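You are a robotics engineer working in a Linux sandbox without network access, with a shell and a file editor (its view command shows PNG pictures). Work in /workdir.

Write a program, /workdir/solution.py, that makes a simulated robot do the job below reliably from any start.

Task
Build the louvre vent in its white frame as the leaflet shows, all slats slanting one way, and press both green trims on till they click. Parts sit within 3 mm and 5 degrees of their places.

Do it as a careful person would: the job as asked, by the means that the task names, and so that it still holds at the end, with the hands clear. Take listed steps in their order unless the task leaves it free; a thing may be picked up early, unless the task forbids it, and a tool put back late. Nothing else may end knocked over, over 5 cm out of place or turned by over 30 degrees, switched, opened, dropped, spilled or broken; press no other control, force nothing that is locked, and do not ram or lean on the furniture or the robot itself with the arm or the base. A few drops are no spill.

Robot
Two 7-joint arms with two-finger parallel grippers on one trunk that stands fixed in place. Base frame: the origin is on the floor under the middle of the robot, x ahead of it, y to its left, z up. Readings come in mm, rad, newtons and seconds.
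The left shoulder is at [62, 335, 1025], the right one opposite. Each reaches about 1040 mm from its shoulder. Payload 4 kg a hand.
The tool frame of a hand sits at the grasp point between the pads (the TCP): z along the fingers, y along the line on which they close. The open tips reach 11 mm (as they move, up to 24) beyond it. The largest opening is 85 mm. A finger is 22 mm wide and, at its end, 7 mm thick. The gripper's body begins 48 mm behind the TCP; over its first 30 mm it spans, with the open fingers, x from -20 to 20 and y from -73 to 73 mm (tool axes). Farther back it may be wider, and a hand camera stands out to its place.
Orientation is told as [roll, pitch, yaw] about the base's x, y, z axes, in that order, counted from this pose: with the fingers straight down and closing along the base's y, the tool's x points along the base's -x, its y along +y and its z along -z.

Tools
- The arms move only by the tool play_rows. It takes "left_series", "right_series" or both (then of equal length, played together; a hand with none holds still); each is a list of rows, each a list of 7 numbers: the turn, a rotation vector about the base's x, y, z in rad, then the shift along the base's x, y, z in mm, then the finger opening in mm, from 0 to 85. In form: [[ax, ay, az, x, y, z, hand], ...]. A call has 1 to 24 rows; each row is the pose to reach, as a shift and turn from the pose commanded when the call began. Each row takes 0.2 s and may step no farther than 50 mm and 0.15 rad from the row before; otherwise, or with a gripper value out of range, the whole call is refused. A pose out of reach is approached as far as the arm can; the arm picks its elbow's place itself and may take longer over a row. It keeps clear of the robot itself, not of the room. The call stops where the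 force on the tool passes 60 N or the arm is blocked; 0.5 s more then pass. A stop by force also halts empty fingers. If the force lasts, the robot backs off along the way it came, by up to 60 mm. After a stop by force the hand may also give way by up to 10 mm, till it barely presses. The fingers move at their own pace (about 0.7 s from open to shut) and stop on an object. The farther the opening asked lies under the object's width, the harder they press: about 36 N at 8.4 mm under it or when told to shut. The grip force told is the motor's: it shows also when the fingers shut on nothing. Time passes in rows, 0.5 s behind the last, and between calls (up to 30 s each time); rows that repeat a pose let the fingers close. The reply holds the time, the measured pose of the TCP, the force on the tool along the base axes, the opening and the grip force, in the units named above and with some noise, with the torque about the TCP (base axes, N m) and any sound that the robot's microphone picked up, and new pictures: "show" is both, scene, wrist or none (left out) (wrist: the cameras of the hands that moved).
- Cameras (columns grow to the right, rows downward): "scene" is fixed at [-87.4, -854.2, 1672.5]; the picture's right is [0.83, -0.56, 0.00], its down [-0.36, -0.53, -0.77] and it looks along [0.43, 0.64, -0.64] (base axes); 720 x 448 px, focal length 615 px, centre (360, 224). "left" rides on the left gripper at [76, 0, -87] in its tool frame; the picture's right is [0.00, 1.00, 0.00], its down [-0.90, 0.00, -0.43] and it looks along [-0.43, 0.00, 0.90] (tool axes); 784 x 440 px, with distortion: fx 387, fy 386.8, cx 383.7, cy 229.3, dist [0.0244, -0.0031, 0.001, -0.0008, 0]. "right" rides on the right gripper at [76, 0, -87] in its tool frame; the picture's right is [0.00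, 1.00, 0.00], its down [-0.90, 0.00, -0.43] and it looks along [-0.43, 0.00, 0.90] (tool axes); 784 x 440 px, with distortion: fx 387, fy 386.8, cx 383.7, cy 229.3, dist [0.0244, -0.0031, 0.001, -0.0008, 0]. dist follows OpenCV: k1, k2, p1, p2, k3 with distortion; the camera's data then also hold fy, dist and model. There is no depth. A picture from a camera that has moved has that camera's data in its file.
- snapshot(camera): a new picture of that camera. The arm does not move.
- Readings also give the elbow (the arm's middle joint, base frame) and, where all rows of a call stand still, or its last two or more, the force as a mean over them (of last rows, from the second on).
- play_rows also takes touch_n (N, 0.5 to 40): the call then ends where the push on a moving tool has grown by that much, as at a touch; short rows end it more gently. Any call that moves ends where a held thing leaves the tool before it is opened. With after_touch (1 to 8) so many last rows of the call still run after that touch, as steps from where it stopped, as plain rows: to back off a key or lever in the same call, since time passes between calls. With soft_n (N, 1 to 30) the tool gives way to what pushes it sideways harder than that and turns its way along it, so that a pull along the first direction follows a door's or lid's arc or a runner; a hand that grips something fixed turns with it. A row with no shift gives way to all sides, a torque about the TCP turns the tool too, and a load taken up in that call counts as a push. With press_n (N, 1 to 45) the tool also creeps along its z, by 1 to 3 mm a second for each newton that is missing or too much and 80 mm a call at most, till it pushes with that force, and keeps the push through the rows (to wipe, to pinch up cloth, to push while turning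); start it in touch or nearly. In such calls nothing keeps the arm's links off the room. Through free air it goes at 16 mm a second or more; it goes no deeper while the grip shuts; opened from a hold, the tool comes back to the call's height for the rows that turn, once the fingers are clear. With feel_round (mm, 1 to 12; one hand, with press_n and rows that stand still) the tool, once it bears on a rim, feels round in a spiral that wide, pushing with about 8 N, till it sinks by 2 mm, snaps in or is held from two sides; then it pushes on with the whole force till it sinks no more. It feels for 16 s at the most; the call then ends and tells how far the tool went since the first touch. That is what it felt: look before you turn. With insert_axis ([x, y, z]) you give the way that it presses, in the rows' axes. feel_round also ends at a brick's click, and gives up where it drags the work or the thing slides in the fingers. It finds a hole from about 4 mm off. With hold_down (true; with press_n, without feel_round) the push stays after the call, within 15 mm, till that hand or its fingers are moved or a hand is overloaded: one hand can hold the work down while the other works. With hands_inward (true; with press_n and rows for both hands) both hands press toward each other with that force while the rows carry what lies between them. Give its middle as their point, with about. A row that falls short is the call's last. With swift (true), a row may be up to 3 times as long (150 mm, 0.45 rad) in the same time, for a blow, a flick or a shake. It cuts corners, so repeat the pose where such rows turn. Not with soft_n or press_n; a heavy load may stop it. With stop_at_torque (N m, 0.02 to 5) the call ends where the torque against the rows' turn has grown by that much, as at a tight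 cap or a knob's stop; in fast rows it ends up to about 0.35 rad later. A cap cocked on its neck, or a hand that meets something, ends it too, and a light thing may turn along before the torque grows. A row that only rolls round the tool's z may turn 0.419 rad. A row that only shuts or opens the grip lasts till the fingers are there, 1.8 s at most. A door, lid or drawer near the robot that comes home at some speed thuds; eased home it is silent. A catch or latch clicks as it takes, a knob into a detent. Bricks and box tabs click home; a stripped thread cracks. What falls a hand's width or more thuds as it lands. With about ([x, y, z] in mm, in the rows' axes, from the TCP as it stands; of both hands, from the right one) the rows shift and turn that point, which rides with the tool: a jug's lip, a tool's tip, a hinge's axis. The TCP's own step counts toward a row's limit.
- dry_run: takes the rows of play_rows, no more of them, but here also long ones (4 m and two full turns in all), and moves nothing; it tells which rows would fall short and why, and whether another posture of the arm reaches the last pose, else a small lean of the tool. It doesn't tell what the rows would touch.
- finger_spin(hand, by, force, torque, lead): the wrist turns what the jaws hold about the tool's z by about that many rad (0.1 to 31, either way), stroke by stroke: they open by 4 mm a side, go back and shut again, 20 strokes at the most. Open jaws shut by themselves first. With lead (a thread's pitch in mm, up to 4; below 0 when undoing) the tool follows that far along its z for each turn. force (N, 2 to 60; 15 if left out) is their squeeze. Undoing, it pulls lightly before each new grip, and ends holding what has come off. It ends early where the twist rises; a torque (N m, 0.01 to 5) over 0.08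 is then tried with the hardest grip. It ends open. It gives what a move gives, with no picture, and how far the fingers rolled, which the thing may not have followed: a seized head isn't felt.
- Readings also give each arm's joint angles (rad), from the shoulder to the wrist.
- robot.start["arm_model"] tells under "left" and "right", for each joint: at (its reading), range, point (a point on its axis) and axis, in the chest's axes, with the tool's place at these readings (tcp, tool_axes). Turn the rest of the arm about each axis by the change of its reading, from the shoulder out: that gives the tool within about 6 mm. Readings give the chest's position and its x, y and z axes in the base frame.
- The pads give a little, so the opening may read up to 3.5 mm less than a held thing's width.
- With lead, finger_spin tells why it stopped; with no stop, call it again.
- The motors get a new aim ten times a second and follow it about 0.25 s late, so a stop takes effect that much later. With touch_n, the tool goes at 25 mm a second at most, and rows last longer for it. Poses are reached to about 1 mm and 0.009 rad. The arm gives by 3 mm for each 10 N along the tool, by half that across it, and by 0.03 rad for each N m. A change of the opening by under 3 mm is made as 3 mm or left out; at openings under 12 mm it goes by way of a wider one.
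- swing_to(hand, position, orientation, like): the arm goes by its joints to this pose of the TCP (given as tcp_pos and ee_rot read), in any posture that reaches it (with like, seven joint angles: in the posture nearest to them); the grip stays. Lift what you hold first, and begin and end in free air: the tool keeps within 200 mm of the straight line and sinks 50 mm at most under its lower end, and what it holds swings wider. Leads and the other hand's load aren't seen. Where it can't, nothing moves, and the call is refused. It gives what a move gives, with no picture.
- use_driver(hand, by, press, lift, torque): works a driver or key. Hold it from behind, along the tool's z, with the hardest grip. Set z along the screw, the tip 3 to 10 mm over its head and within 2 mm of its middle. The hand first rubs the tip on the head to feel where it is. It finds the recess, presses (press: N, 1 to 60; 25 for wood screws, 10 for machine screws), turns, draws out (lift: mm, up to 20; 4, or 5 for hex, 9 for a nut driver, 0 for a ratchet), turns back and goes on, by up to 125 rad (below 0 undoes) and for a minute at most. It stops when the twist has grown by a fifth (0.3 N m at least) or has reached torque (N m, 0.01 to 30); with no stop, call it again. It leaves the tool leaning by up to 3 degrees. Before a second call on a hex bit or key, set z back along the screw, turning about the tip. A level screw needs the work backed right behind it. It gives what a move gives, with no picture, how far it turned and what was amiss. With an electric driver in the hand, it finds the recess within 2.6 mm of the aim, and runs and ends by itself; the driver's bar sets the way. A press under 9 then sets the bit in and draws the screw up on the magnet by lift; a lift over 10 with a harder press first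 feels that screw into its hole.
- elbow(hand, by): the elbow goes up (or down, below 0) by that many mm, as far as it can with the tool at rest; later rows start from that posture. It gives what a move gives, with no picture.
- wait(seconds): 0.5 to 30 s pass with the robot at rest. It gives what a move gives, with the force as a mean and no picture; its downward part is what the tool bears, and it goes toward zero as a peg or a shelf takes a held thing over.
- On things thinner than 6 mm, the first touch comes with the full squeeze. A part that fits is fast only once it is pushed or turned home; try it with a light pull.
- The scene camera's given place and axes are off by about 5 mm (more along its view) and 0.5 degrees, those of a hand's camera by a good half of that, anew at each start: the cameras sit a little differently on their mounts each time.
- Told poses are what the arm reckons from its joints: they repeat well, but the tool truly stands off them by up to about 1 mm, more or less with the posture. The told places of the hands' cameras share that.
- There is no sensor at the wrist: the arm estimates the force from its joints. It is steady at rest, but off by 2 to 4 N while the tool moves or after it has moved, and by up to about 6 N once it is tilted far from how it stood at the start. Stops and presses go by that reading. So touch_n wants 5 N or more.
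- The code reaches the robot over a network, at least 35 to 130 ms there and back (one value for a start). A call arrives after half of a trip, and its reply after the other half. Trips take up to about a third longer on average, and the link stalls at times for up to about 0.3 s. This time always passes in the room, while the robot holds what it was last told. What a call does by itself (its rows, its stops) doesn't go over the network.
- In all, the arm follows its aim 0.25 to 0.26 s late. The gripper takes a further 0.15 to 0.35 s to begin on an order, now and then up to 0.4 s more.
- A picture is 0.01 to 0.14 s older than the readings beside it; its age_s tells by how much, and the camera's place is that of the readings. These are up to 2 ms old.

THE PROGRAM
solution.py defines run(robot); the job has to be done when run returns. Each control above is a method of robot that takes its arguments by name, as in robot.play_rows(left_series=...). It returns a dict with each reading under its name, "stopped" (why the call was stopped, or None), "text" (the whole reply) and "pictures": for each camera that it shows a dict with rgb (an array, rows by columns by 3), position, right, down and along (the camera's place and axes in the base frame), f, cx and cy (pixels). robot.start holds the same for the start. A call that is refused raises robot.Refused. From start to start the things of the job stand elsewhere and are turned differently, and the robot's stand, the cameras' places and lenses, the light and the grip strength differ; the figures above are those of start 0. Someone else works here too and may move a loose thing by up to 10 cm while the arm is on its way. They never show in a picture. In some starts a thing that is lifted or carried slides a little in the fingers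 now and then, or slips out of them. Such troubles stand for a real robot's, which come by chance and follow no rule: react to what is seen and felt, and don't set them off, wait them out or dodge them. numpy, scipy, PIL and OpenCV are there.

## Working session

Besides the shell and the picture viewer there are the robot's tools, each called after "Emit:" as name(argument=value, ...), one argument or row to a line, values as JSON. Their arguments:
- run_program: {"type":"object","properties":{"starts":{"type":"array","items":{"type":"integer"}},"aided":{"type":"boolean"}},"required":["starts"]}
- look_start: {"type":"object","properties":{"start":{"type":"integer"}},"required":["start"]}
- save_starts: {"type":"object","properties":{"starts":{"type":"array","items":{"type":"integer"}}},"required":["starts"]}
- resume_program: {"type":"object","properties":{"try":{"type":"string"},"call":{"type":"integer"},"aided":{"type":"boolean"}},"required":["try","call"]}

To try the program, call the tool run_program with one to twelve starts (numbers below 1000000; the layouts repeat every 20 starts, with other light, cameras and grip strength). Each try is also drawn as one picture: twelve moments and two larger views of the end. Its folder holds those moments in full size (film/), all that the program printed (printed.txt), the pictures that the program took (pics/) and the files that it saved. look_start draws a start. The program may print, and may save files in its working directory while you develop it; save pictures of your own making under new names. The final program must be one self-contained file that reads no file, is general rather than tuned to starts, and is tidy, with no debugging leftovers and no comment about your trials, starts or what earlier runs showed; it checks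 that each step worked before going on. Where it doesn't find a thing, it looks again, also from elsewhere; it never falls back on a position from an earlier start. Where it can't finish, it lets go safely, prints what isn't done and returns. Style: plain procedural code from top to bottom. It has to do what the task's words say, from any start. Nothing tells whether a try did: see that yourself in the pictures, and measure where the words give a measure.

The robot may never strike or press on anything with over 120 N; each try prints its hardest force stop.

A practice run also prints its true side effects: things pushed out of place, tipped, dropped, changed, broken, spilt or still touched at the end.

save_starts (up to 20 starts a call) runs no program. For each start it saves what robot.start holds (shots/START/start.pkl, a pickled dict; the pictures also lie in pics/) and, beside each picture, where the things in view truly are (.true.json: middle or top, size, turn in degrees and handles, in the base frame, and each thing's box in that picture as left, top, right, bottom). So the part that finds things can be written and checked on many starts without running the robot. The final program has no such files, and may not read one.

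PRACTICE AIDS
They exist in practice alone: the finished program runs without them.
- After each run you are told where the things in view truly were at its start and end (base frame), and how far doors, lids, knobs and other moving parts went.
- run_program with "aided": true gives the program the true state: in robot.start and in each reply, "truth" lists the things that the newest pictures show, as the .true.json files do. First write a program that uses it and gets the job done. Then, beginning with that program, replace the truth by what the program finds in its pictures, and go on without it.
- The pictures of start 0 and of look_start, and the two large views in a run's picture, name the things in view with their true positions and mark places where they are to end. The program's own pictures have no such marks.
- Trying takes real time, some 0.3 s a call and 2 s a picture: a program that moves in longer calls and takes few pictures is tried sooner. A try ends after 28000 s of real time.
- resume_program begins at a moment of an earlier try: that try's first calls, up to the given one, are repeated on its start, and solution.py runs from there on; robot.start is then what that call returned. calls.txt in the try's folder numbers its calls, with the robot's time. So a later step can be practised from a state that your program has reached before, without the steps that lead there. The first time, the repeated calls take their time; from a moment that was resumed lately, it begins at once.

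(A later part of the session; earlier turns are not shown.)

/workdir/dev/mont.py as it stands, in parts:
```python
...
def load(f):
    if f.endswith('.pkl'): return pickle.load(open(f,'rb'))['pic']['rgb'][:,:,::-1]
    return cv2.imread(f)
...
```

View /workdir/m0.png

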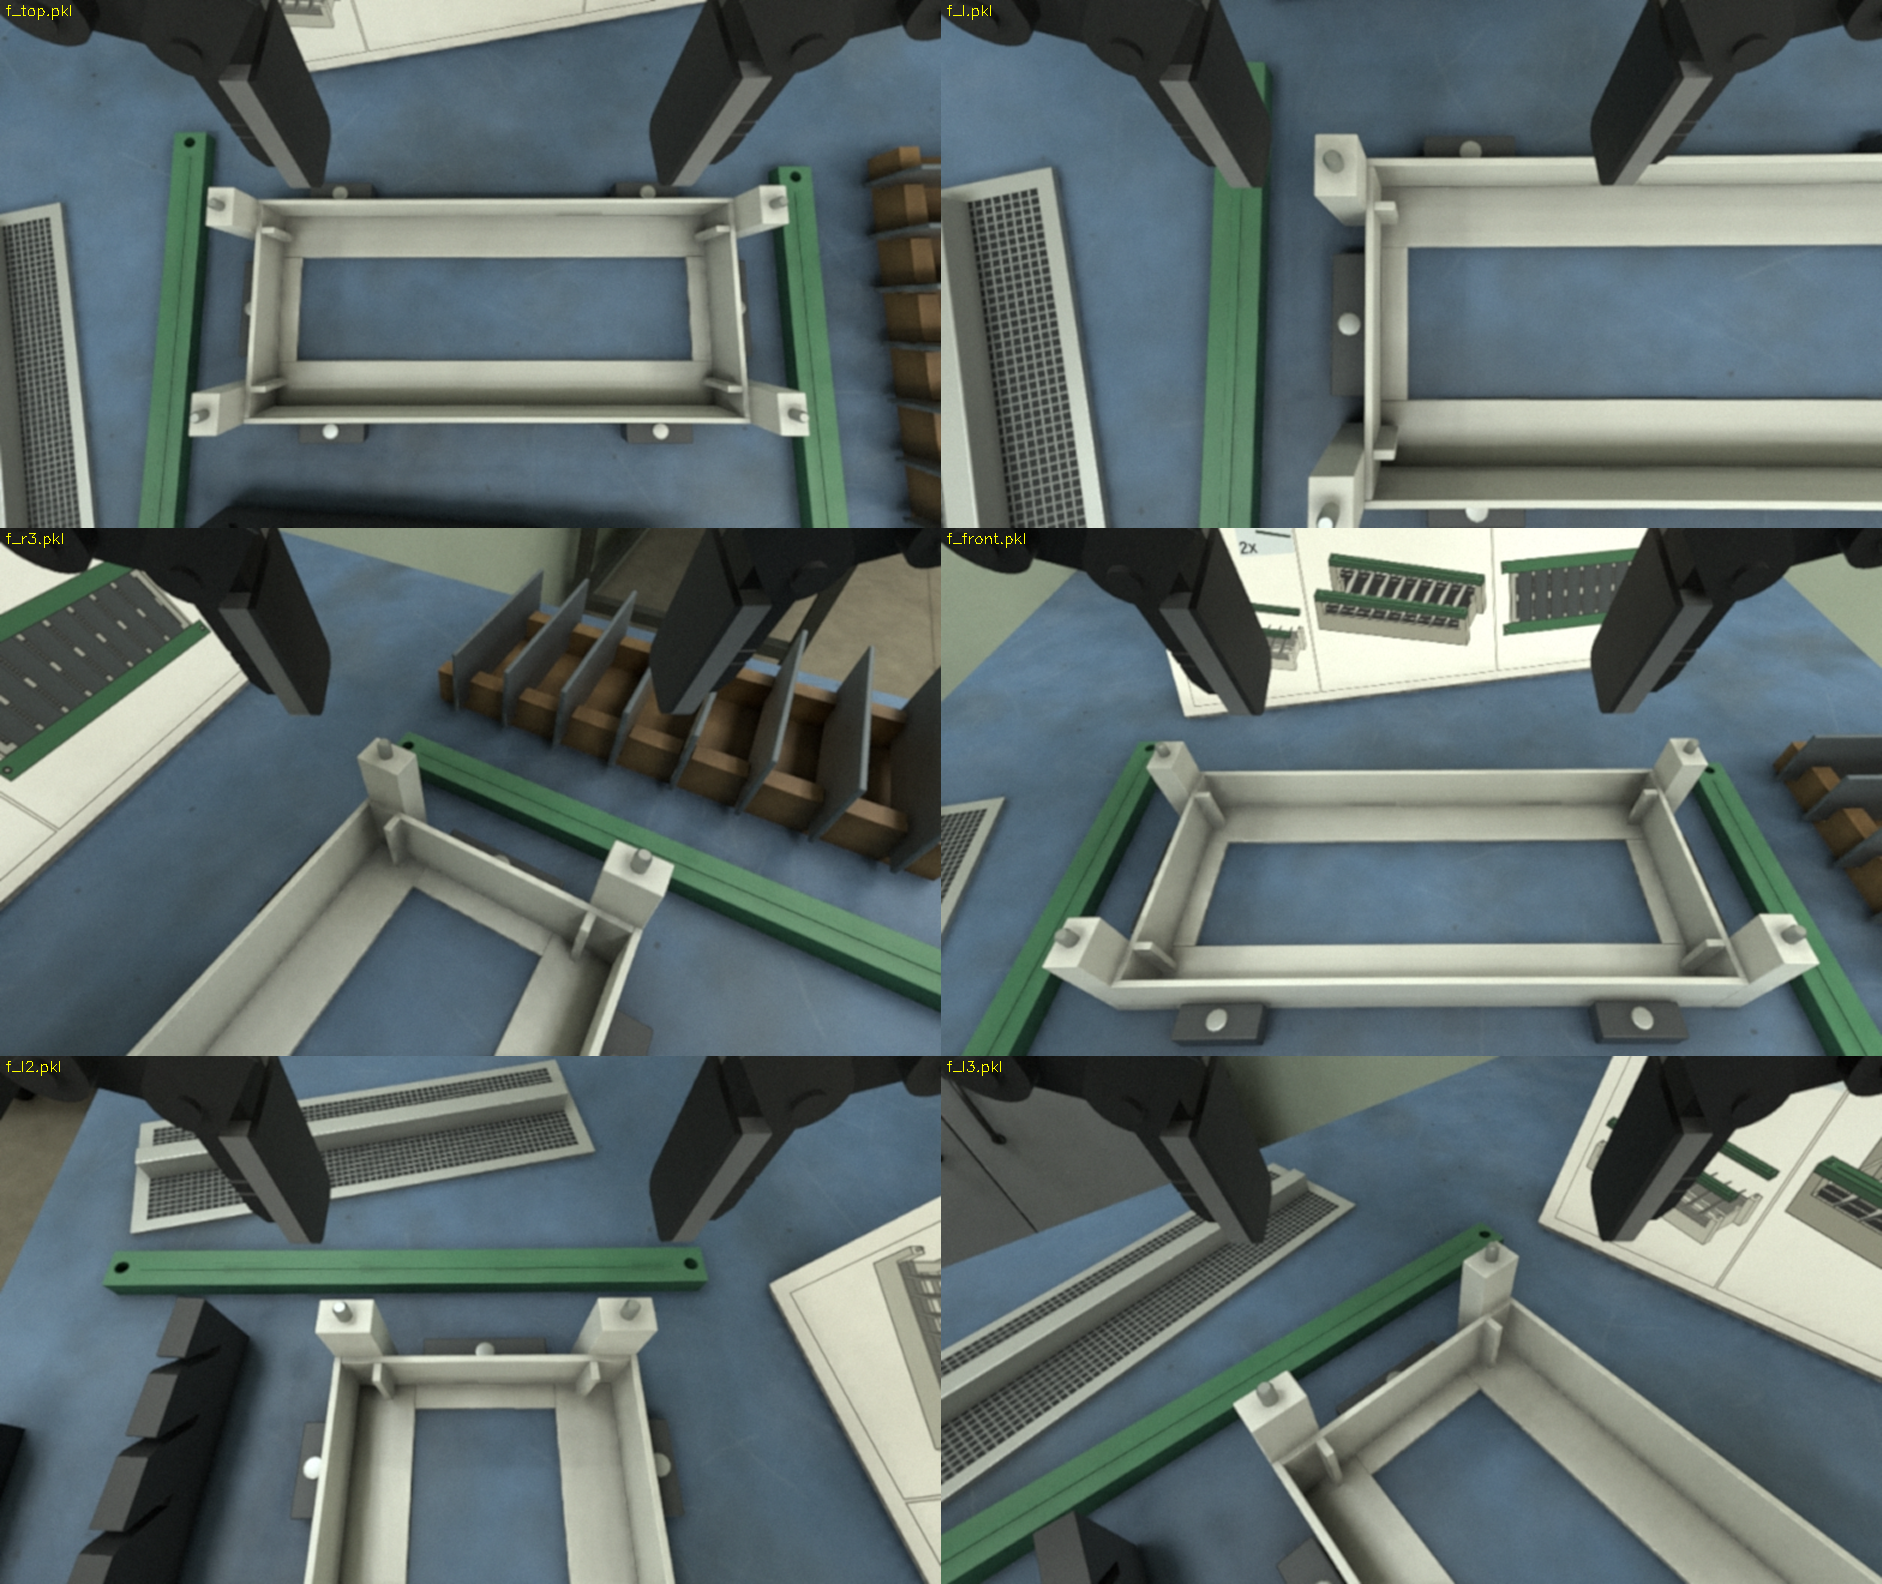

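View /workdir/m1.png

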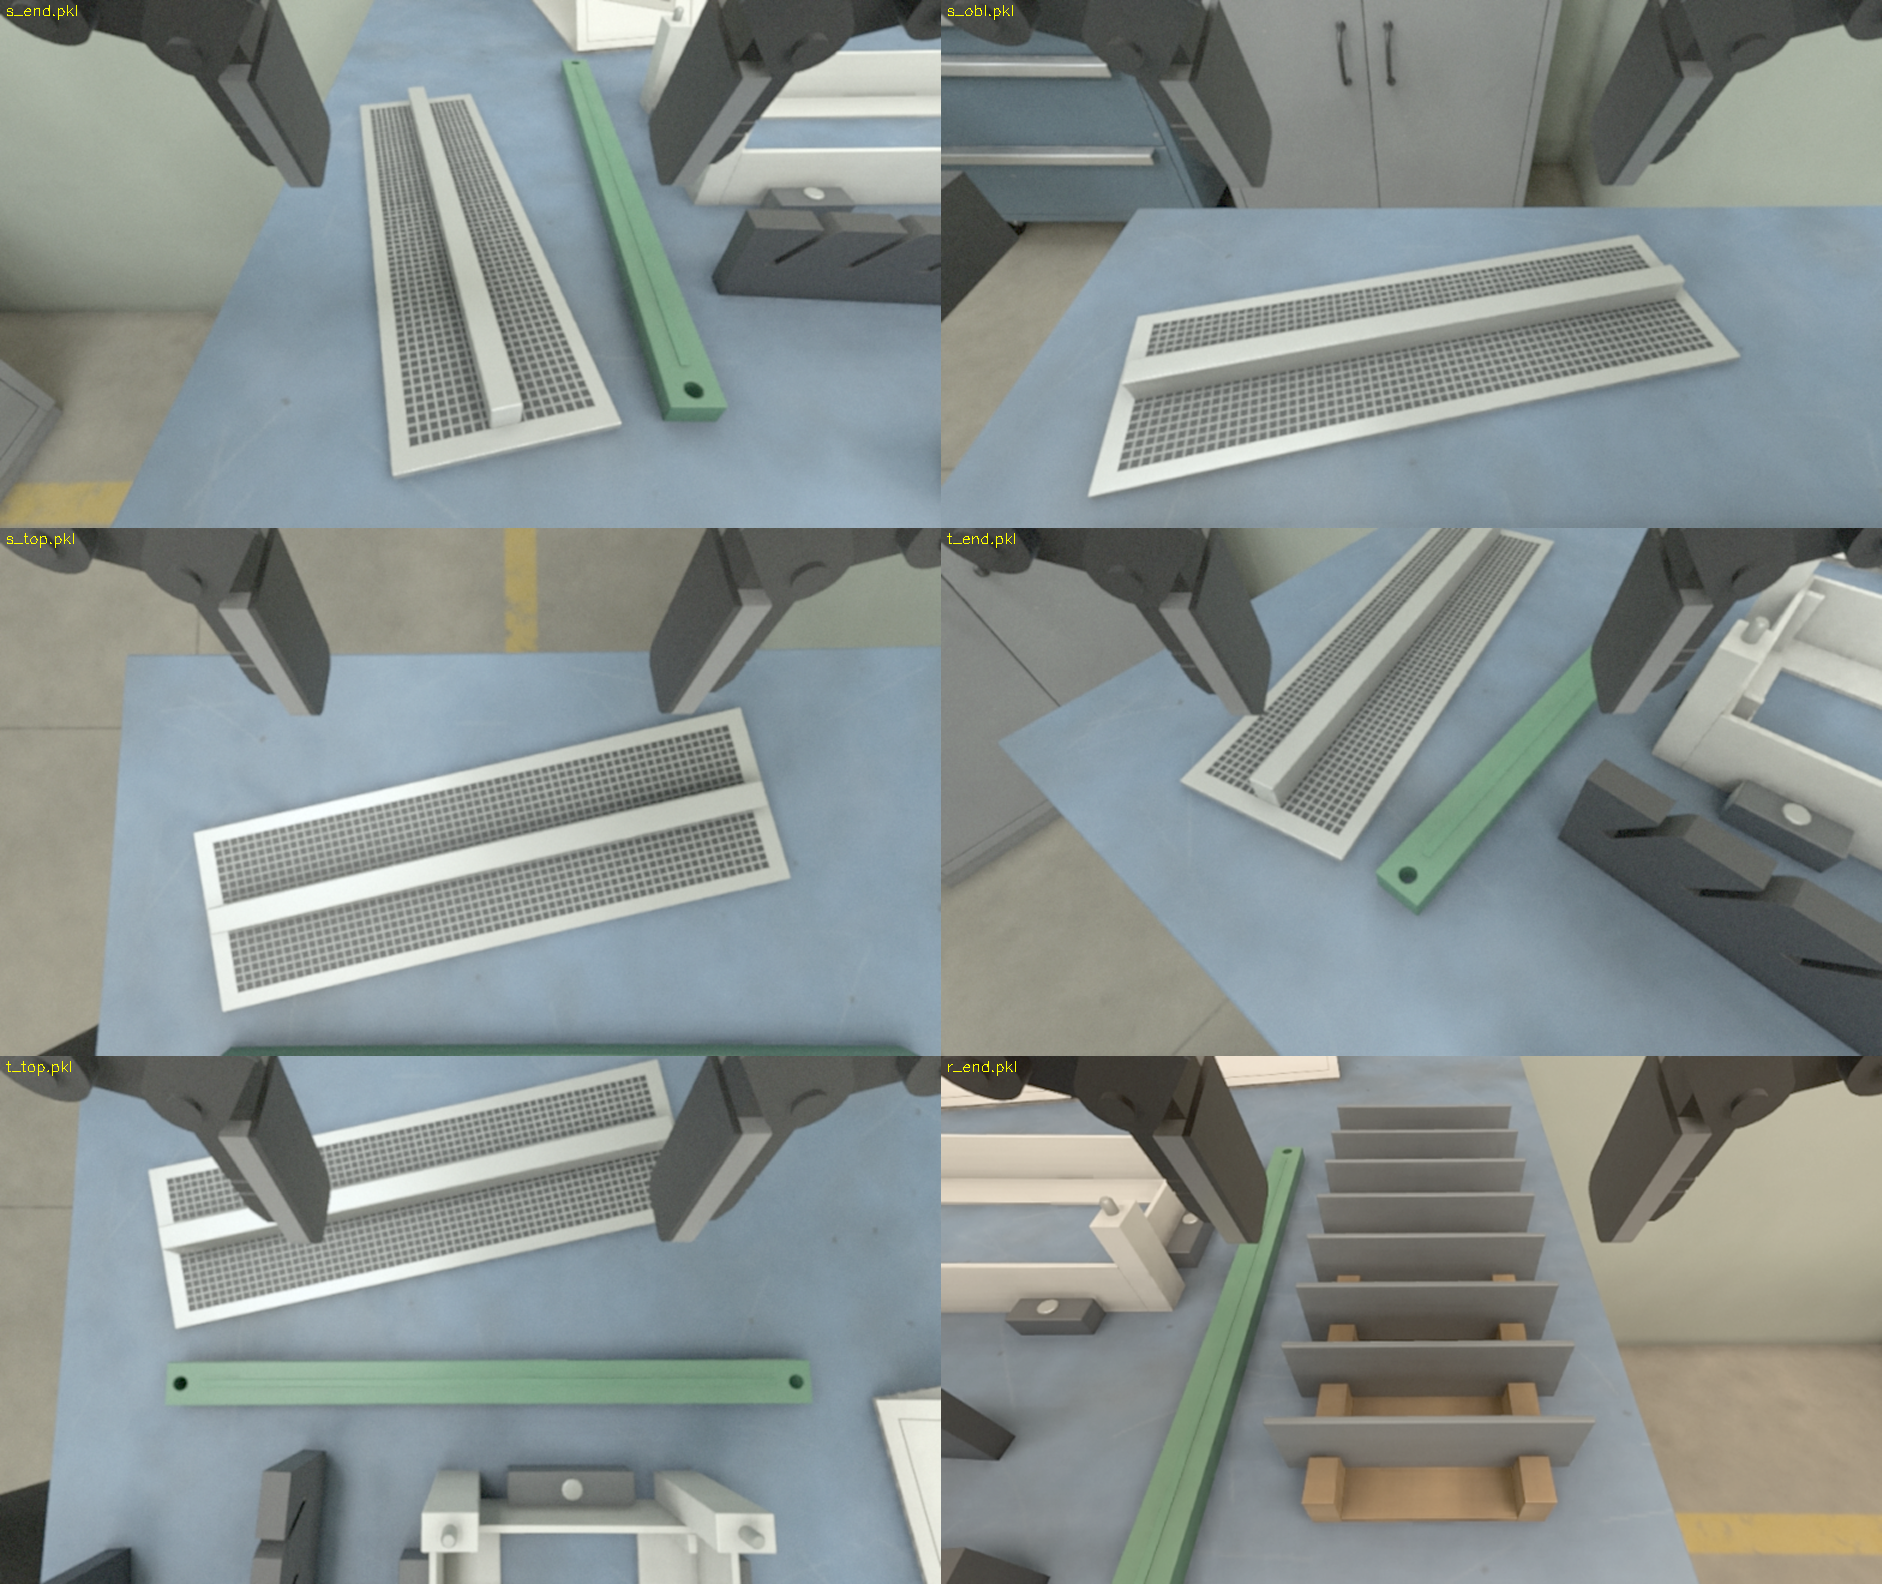

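View /workdir/m2.png

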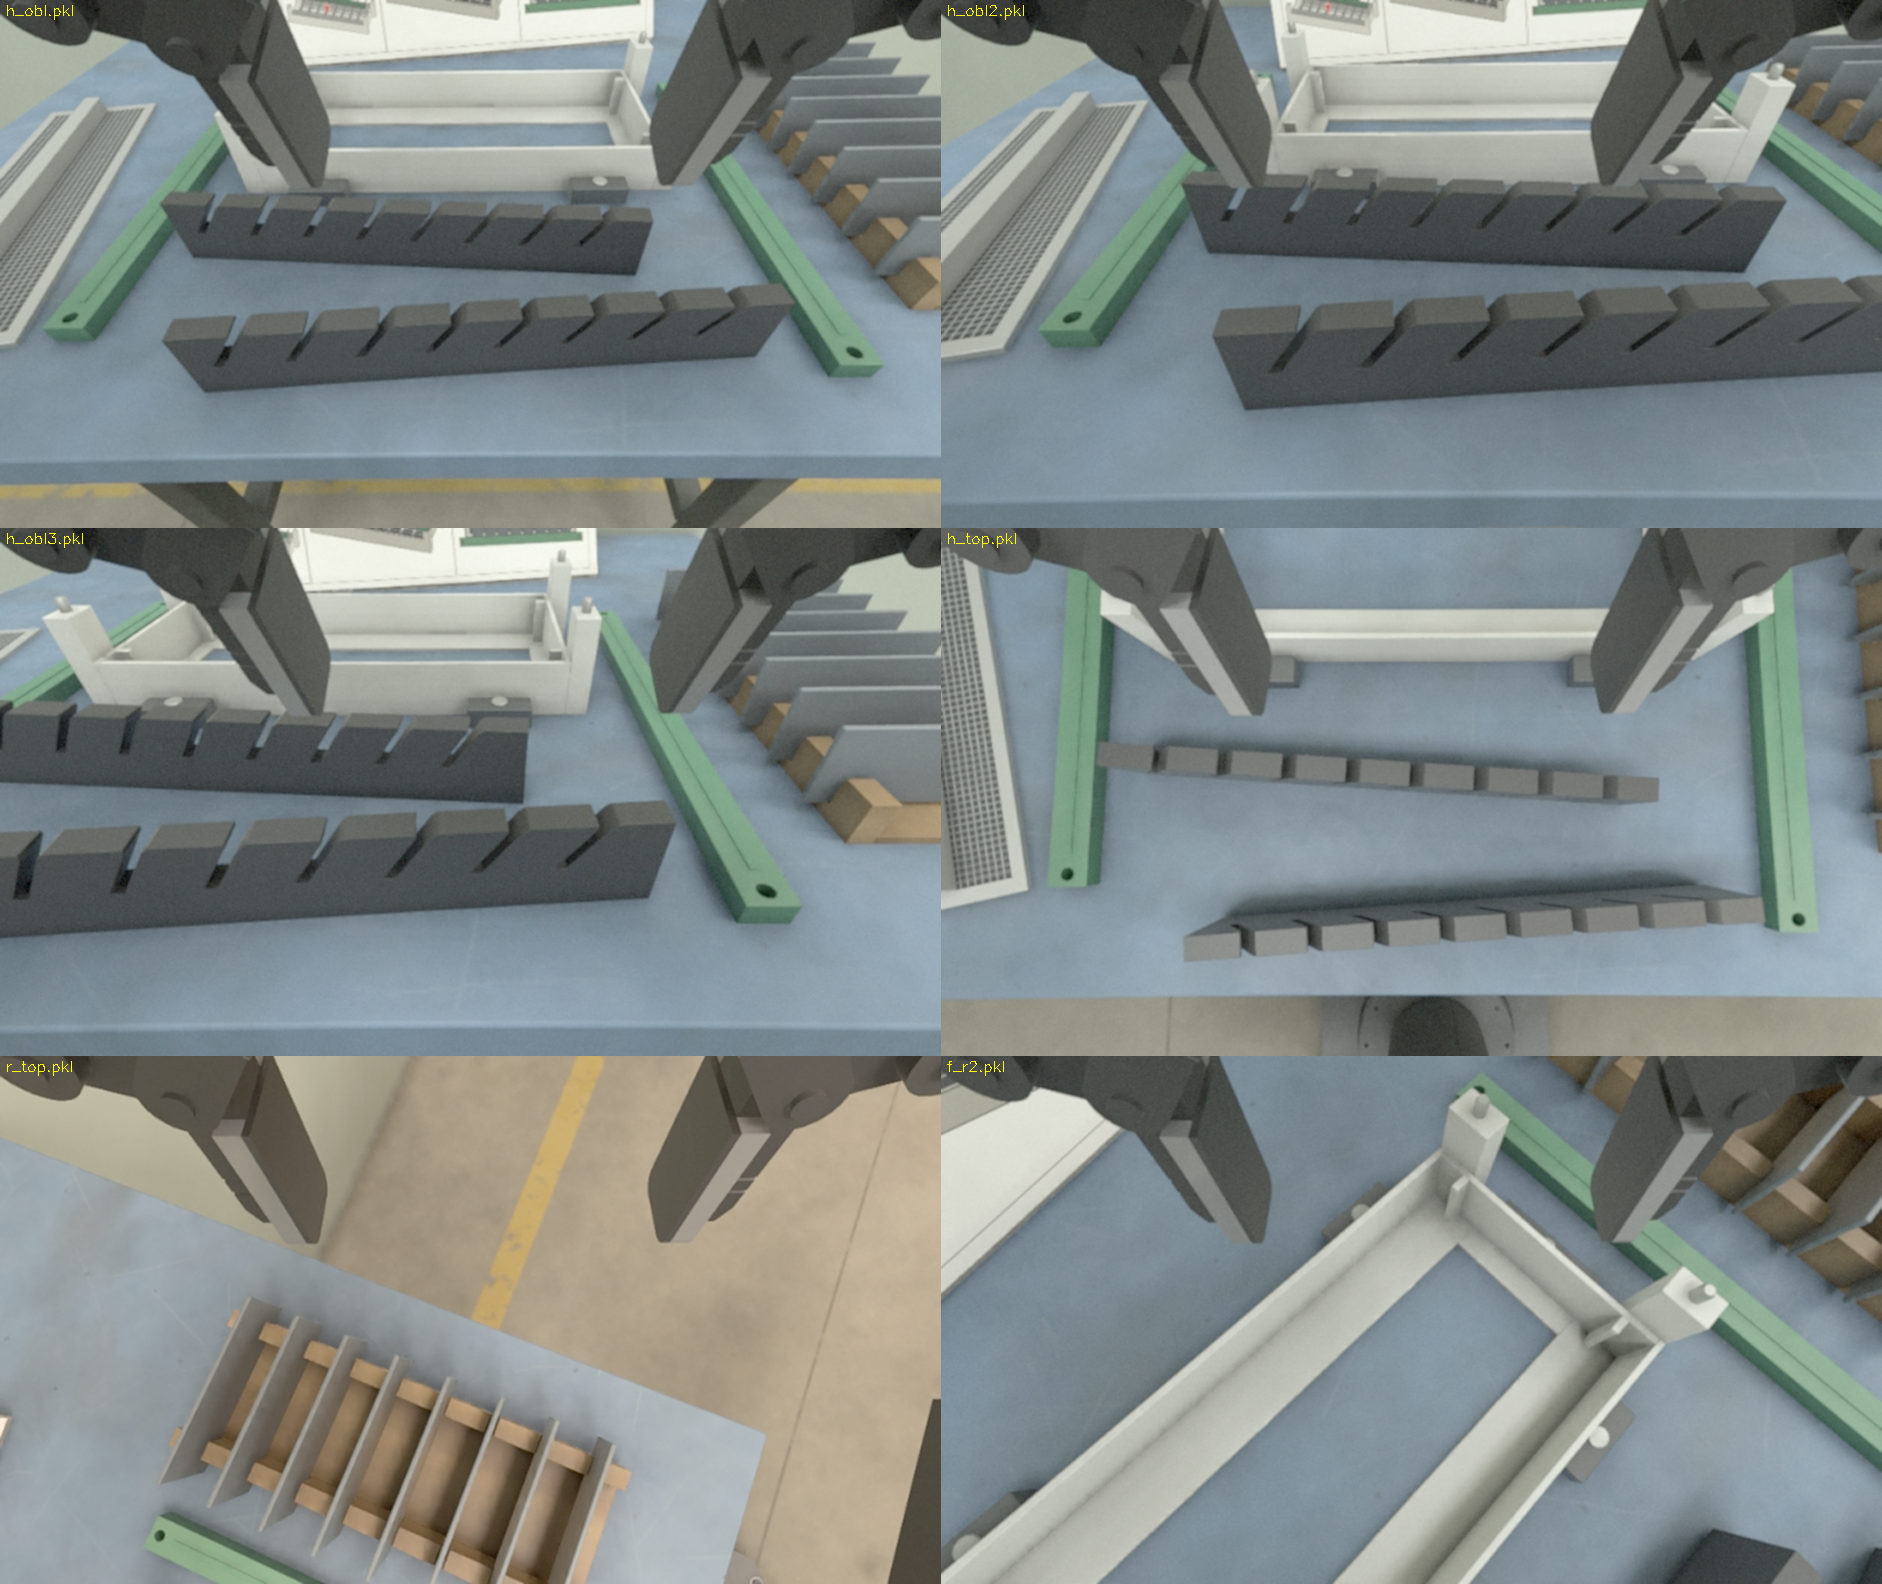

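```bash
cd /workdir; cat > dev/tools.py <<'EOF'
import pickle, cv2, numpy as np
def L(f): return pickle.load(open(f,'rb'))
def project(pic, P):
    d = np.asarray(P,float) - pic['position']
    z = d@pic['along']; x = d@pic['right']/z; y = d@pic['down']/z
    if 'dist' in pic:
        k1,k2,p1,p2,k3 = pic['dist']; r2=x*x+y*y
        g=1+r2*(k1+r2*(k2+r2*k3))
        x,y = x*g+2*p1*x*y+p2*(r2+2*x*x), y*g+p1*(r2+2*y*y)+2*p2*x*y
    return np.stack([pic['f']*x+pic['cx'], pic.get('fy',pic['f'])*y+pic['cy']],-1)
def rect(pic, o, u, v, ur, vr, s=6, gamma=1, grid=10):
    a=np.arange(ur[0],ur[1],1/s); b=np.arange(vr[1],vr[0],-1/s)
    A,B=np.meshgrid(a,b)
    P=np.array(o,float)+A[...,None]*np.array(u,float)+B[...,None]*np.array(v,float)
    q=project(pic,P).astype(np.float32)
    im=cv2.remap(np.ascontiguousarray(pic['rgb'][:,:,::-1]),q[...,0],q[...,1],cv2.INTER_CUBIC)
    im=(255*(im/255.)**gamma).astype(np.uint8)
    if grid:
        ov=im.copy()
        for t in np.arange(np.ceil(ur[0]/grid)*grid,ur[1],grid):
            x=int(round((t-ur[0])*s)); cv2.line(ov,(x,0),(x,im.shape[0]),(0,0,255),1); cv2.putText(im,'%d'%t,(x+1,10),0,0.35,(0,255,255),1);cv2.putText(ov,'%d'%t,(x+1,10),0,0.35,(0,255,255),1)
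        for t in np.arange(np.ceil(vr[0]/grid)*grid,vr[1],grid):
            y=int(round((vr[1]-t)*s)); cv2.line(ov,(0,y),(im.shape[1],y),(0,0,255),1); cv2.putText(im,'%d'%t,(1,y-1),0,0.35,(0,255,255),1);cv2.putText(ov,'%d'%t,(1,y-1),0,0.35,(0,255,255),1)
        im=cv2.addWeighted(im,0.7,ov,0.3,0)
    return im
def stack(ims,ax=0):
    m=max(i.shape[1-ax] for i in ims)
    ims=[cv2.copyMakeBorder(i,0,(m-i.shape[0]) if ax else 4,0,4 if ax else (m-i.shape[1]),0) for i in ims]
    return np.concatenate(ims,ax)
EOF
cat > t.py <<'EOF'
import sys; sys.path.insert(0,'dev')
from tools import *
R='runs/004_start0/'
a=np.radians(-86); u=np.array([np.cos(a),np.sin(a),0]); n=np.array([-u[1],u[0],0])
o=np.array([345,2,740.])-6*n
i1=rect(L(R+'h_obl2.pkl')['pic'],o,u,[0,0,1],(-150,0),(-5,50),s=10,gamma=0.4)
i2=rect(L(R+'h_obl3.pkl')['pic'],o,u,[0,0,1],(0,150),(-5,50),s=10,gamma=0.4)
cv2.imwrite('m0.png',stack([i1,i2]))
EOF
python3 t.py
```

```text
(no output)
```

View /workdir/m0.png

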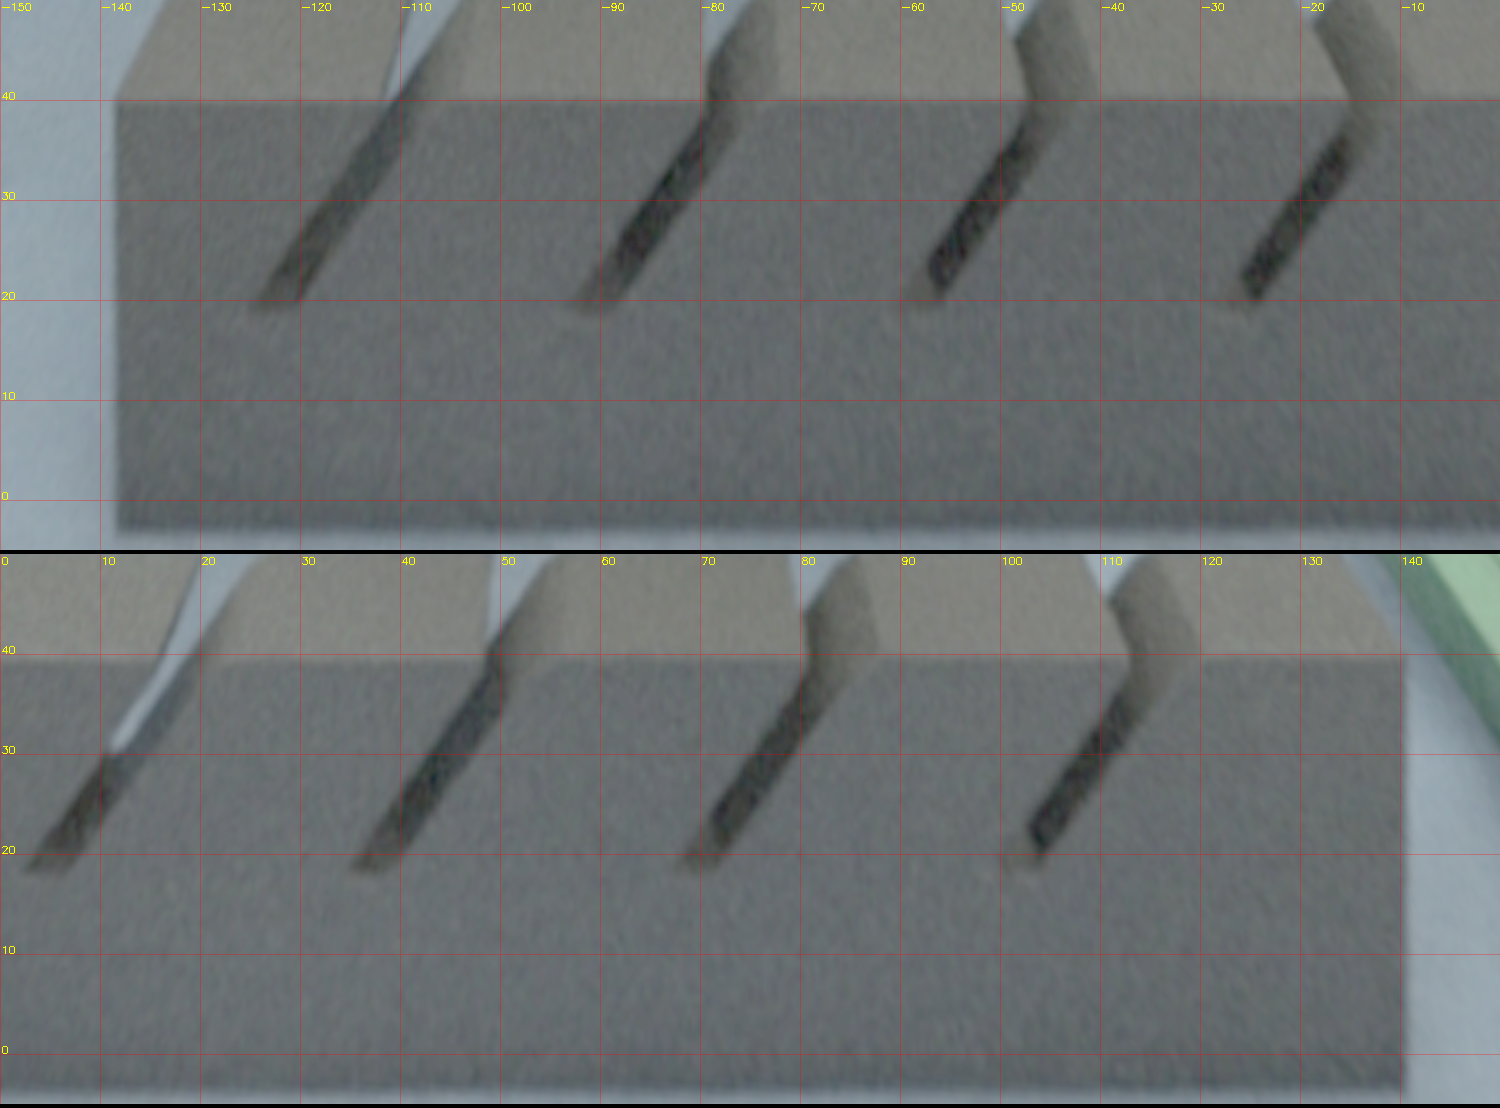

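```bash
cd /workdir; cat > t.py <<'EOF'
import sys; sys.path.insert(0,'dev')
from tools import *
R='runs/004_start0/'
o=np.array([558,20,740.])
p=L(R+'f_l.pkl')['pic']
ims=[rect(p,o+[0,0,z],[1,0,0],[0,1,0],(-75,75),(115,165),s=7,gamma=1.5) for z in (3,34,62)]
p=L(R+'f_l2.pkl')['pic']
ims.append(rect(p,o+[0,140,0],[1,0,0],[0,0,1],(-75,75),(-5,80),s=7,gamma=1.5))
p=L(R+'f_front.pkl')['pic']
i2=[rect(p,o+[-65,0,0],[0,-1,0],[0,0,1],(-165,-70),(-5,80),s=7,gamma=1.5)]
p=L(R+'f_l3.pkl')['pic']
i2.append(rect(p,o+[45,0,0],[0,-1,0],[0,0,1],(-165,-70),(-5,80),s=7,gamma=1.5))
p=L(R+'t_end.pkl')['pic']
i2.append(rect(p,o+[-65,0,0],[0,-1,0],[0,0,1],(-165,-70),(-5,60),s=7,gamma=1.5))
cv2.imwrite('m0.png',stack([stack(ims),stack(i2)],1))
EOF
python3 t.py
```

```text
(no output)
```

View /workdir/m0.png

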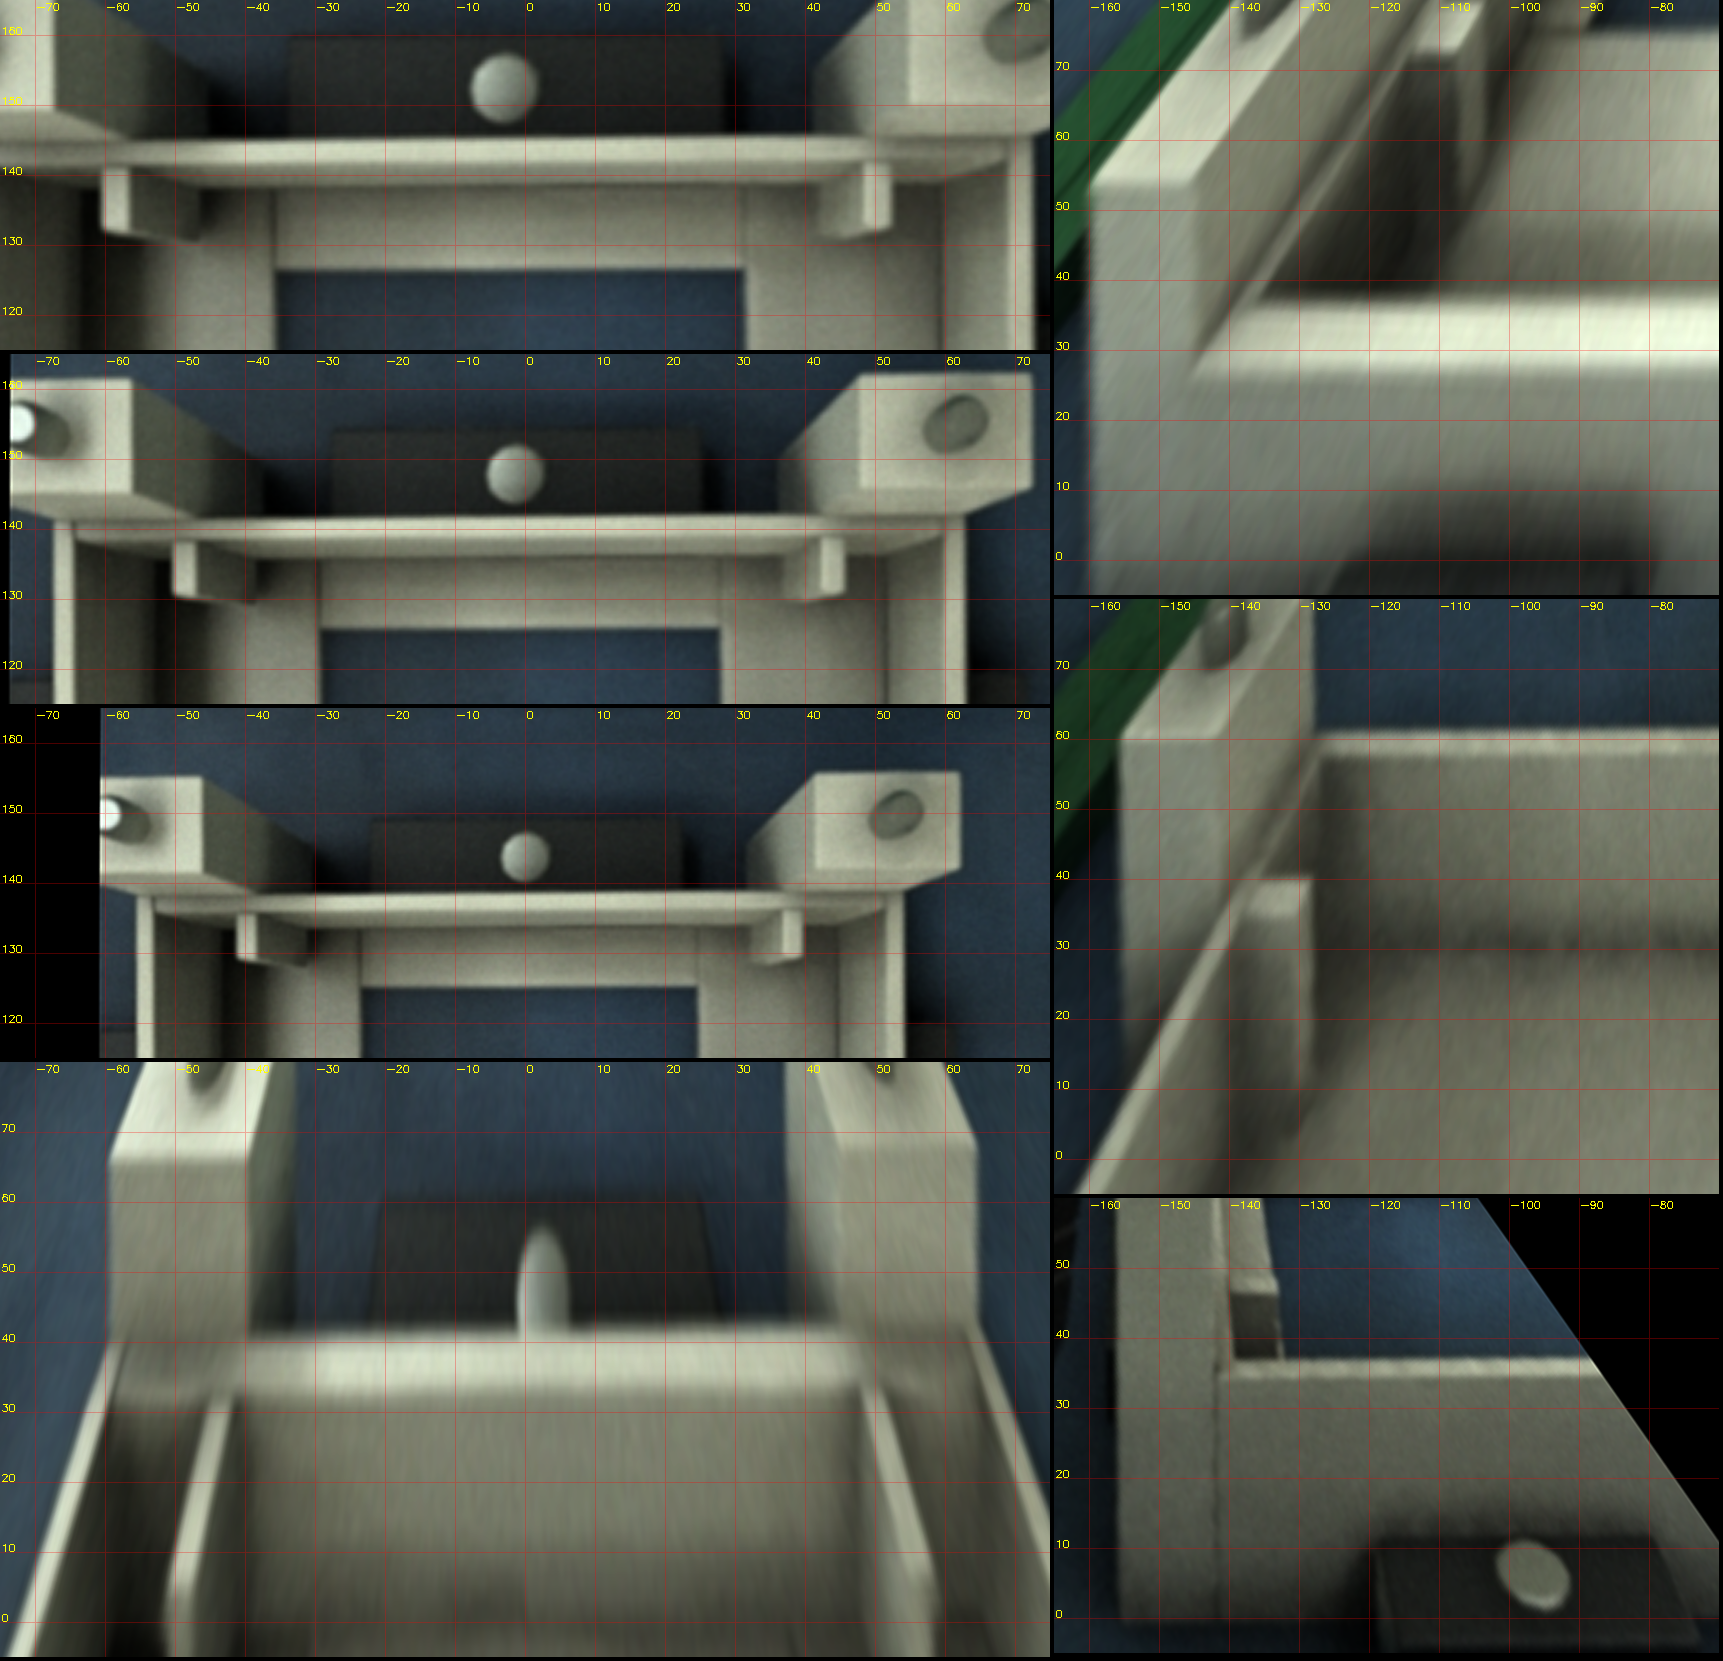

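```bash
cd /workdir; cat > t.py <<'EOF'
import sys; sys.path.insert(0,'dev')
from tools import *
from scipy.spatial.transform import Rotation as Rot
np.set_printoptions(precision=4,suppress=True,linewidth=200)
ims=[]
for s in range(20):
    d=L(f'shots/{s}/start.pkl')
    for h in ('left','right'):
        p=d['pictures'][h]
        T=Rot.from_euler('xyz',d[h+'_ee_rot']).as_matrix()@np.diag([-1,1,-1])
        if s<10: print(s,h,p['rgb'].shape,T.T@(p['position']-d[h+'_tcp_pos']),T.T@p['along'],T.T@p['right'],p['f'],p['cx'],p['cy'],p.get('dist'), d[h+'_tcp_pos'],d[h+'_ee_rot'])
    im=d['pictures']['left']['rgb'][:,:,::-1]
    ims.append(cv2.resize(im,(392,220),interpolation=cv2.INTER_AREA))
cv2.imwrite('m0.png',np.vstack([np.hstack(ims[i:i+4]) for i in range(0,20,4)]))
EOF
python3 t.py
```

```text
0 left (440, 784, 3) [ 76.5   1.6 -86.2] [-0.4326  0.0011  0.9016] [ 0.0012  1.     -0.0007] 387.0 383.7 229.3 [ 0.0244 -0.0031  0.001  -0.0008  0.    ] [454.1, 71.9, 1028.9] [0.0, 0.0, 0.0]
0 right (440, 784, 3) [ 75.0246  -0.4    -87.7502] [-0.4315  0.0019  0.9022] [ 0.0011  1.     -0.0016] 387.0 383.7 229.3 [ 0.0244 -0.0031  0.001  -0.0008  0.    ] [538.4, -415.7, 1043.0] [0.0, -0.002, 0.0]
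1 left (440, 784, 3) [ 74.7005  -0.3224 -85.8995] [-0.4293 -0.0008  0.9031] [0.0007 1.     0.0013] 387.0 383.7 229.3 [ 0.0244 -0.0031  0.001  -0.0008  0.    ] [529.1, 250.7, 988.9] [-0.002, 0.0, 0.002]
1 right (440, 784, 3) [ 76.8  -1.3 -87.6] [-0.4302 -0.0006  0.9027] [0.0009 1.     0.0011] 387.0 383.7 229.3 [ 0.0244 -0.0031  0.001  -0.0008  0.    ] [473.4, -266.6, 1074.7] [0.0, 0.0, 0.0]
2 left (440, 784, 3) [ 78.2   0.  -86.1] [-0.429   0.0012  0.9033] [-0.0012  1.     -0.0019] 387.0 383.7 229.3 [ 0.0244 -0.0031  0.001  -0.0008  0.    ] [374.7, 32.8, 1028.1] [0.0, 0.0, 0.0]
2 right (440, 784, 3) [ 76.2   1.  -87.7] [-0.4305  0.0009  0.9026] [-0.0012  1.     -0.0016] 387.0 383.7 229.3 [ 0.0244 -0.0031  0.001  -0.0008  0.    ] [441.9, -317.0, 1046.0] [0.0, 0.0, 0.0]
3 left (440, 784, 3) [ 77.5   0.  -86. ] [-0.4313  0.      0.9023] [0.0003 1.     0.0002] 387.0 383.7 229.3 [ 0.0244 -0.0031  0.001  -0.0008  0.    ] [446.5, 109.2, 1080.7] [0.0, 0.0, 0.0]
3 right (440, 784, 3) [ 75.8   0.8 -87.6] [-0.4314  0.0003  0.9021] [ 0.0002  1.     -0.0002] 387.0 383.7 229.3 [ 0.0244 -0.0031  0.001  -0.0008  0.    ] [450.4, -304.1, 1074.3] [0.0, 0.0, 0.0]
4 left (440, 784, 3) [ 75.2012  -0.5496 -86.3   ] [-0.4295  0.0003  0.9031] [-0.0009  1.     -0.0008] 387.0 383.7 229.3 [ 0.0244 -0.0031  0.001  -0.0008  0.    ] [445.8, 113.3, 1081.4] [0.0, 0.0, 0.002]
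4 right (440, 784, 3) [ 77.0988  -0.4788 -87.7011] [-0.4297 -0.001   0.903 ] [-0.001   1.      0.0006] 387.0 383.7 229.3 [ 0.0244 -0.0031  0.001  -0.0008  0.    ] [455.1, -297.4, 1062.6] [0.002, 0.0, -0.002]
5 left (440, 784, 3) [ 74.6  -0.6 -85.9] [-0.4321 -0.0005  0.9018] [0.0002 1.     0.0007] 387.0 383.7 229.3 [ 0.0244 -0.0031  0.001  -0.0008  0.    ] [499.7, 213.0, 989.0] [0.0, 0.0, 0.0]
5 right (440, 784, 3) [ 77.024   -1.4239 -88.0572] [-0.4311 -0.0012  0.9024] [0.0002 1.     0.0015] 387.0 383.7 229.3 [ 0.0244 -0.0031  0.001  -0.0008  0.    ] [483.0, -249.1, 1017.5] [0.002, -0.002, 0.0]
6 left (440, 784, 3) [ 77.3282   1.3281 -85.9577] [-0.4302 -0.0001  0.9027] [0.0005 1.     0.0004] 387.0 383.7 229.3 [ 0.0244 -0.0031  0.001  -0.0008  0.    ] [376.7, 2.5, 1051.2] [-0.002, -0.002, 0.0]
6 right (440, 784, 3) [ 75.1246   0.2    -87.7504] [-0.4298 -0.0015  0.9029] [0.0009 1.     0.0021] 387.0 383.7 229.3 [ 0.0244 -0.0031  0.001  -0.0008  0.    ] [468.2, -416.8, 1070.8] [0.0, -0.002, 0.0]
7 left (440, 784, 3) [ 75.2   1.5 -86. ] [-0.4326 -0.0003  0.9015] [0.0009 1.     0.0008] 387.0 383.7 229.3 [ 0.0244 -0.0031  0.001  -0.0008  0.    ] [452.3, 82.9, 1033.3] [0.0, 0.0, 0.0]
7 right (440, 784, 3) [ 75.3028  -1.3494 -88.1   ] [-0.4325 -0.0007  0.9016] [-0.0001  1.      0.0007] 387.0 383.7 229.3 [ 0.0244 -0.0031  0.001  -0.0008  0.    ] [398.8, -228.5, 1095.1] [0.0, 0.0, 0.002]
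8 left (440, 784, 3) [ 74.7721   0.3    -85.9506] [-0.4318  0.0017  0.902 ] [ 0.001   1.     -0.0015] 387.0 383.7 229.3 [ 0.0244 -0.0031  0.001  -0.0008  0.    ] [457.2, 44.5, 996.2] [0.0, 0.002, 0.0]
8 right (440, 784, 3) [ 76.4263  -1.0225 -87.8512] [-0.4305  0.0017  0.9026] [ 0.0005  1.     -0.0017] 387.0 383.7 229.3 [ 0.0244 -0.0031  0.001  -0.0008  0.    ] [471.3, -342.5, 1035.4] [-0.002, -0.002, 0.002]
9 left (440, 784, 3) [ 77.2978   1.1546 -86.    ] [-0.4303 -0.0001  0.9027] [-0.0008  1.     -0.0003] 387.0 383.7 229.3 [ 0.0244 -0.0031  0.001  -0.0008  0.    ] [375.7, 25.1, 1033.7] [0.0, 0.0, 0.002]
9 right (440, 784, 3) [ 75.1988   0.6504 -87.8   ] [-0.4303 -0.0001  0.9027] [-0.0008  1.     -0.0003] 387.0 383.7 229.3 [ 0.0244 -0.0031  0.001  -0.0008  0.    ] [555.2, -420.8, 1026.9] [0.0, 0.0, 0.002]
```

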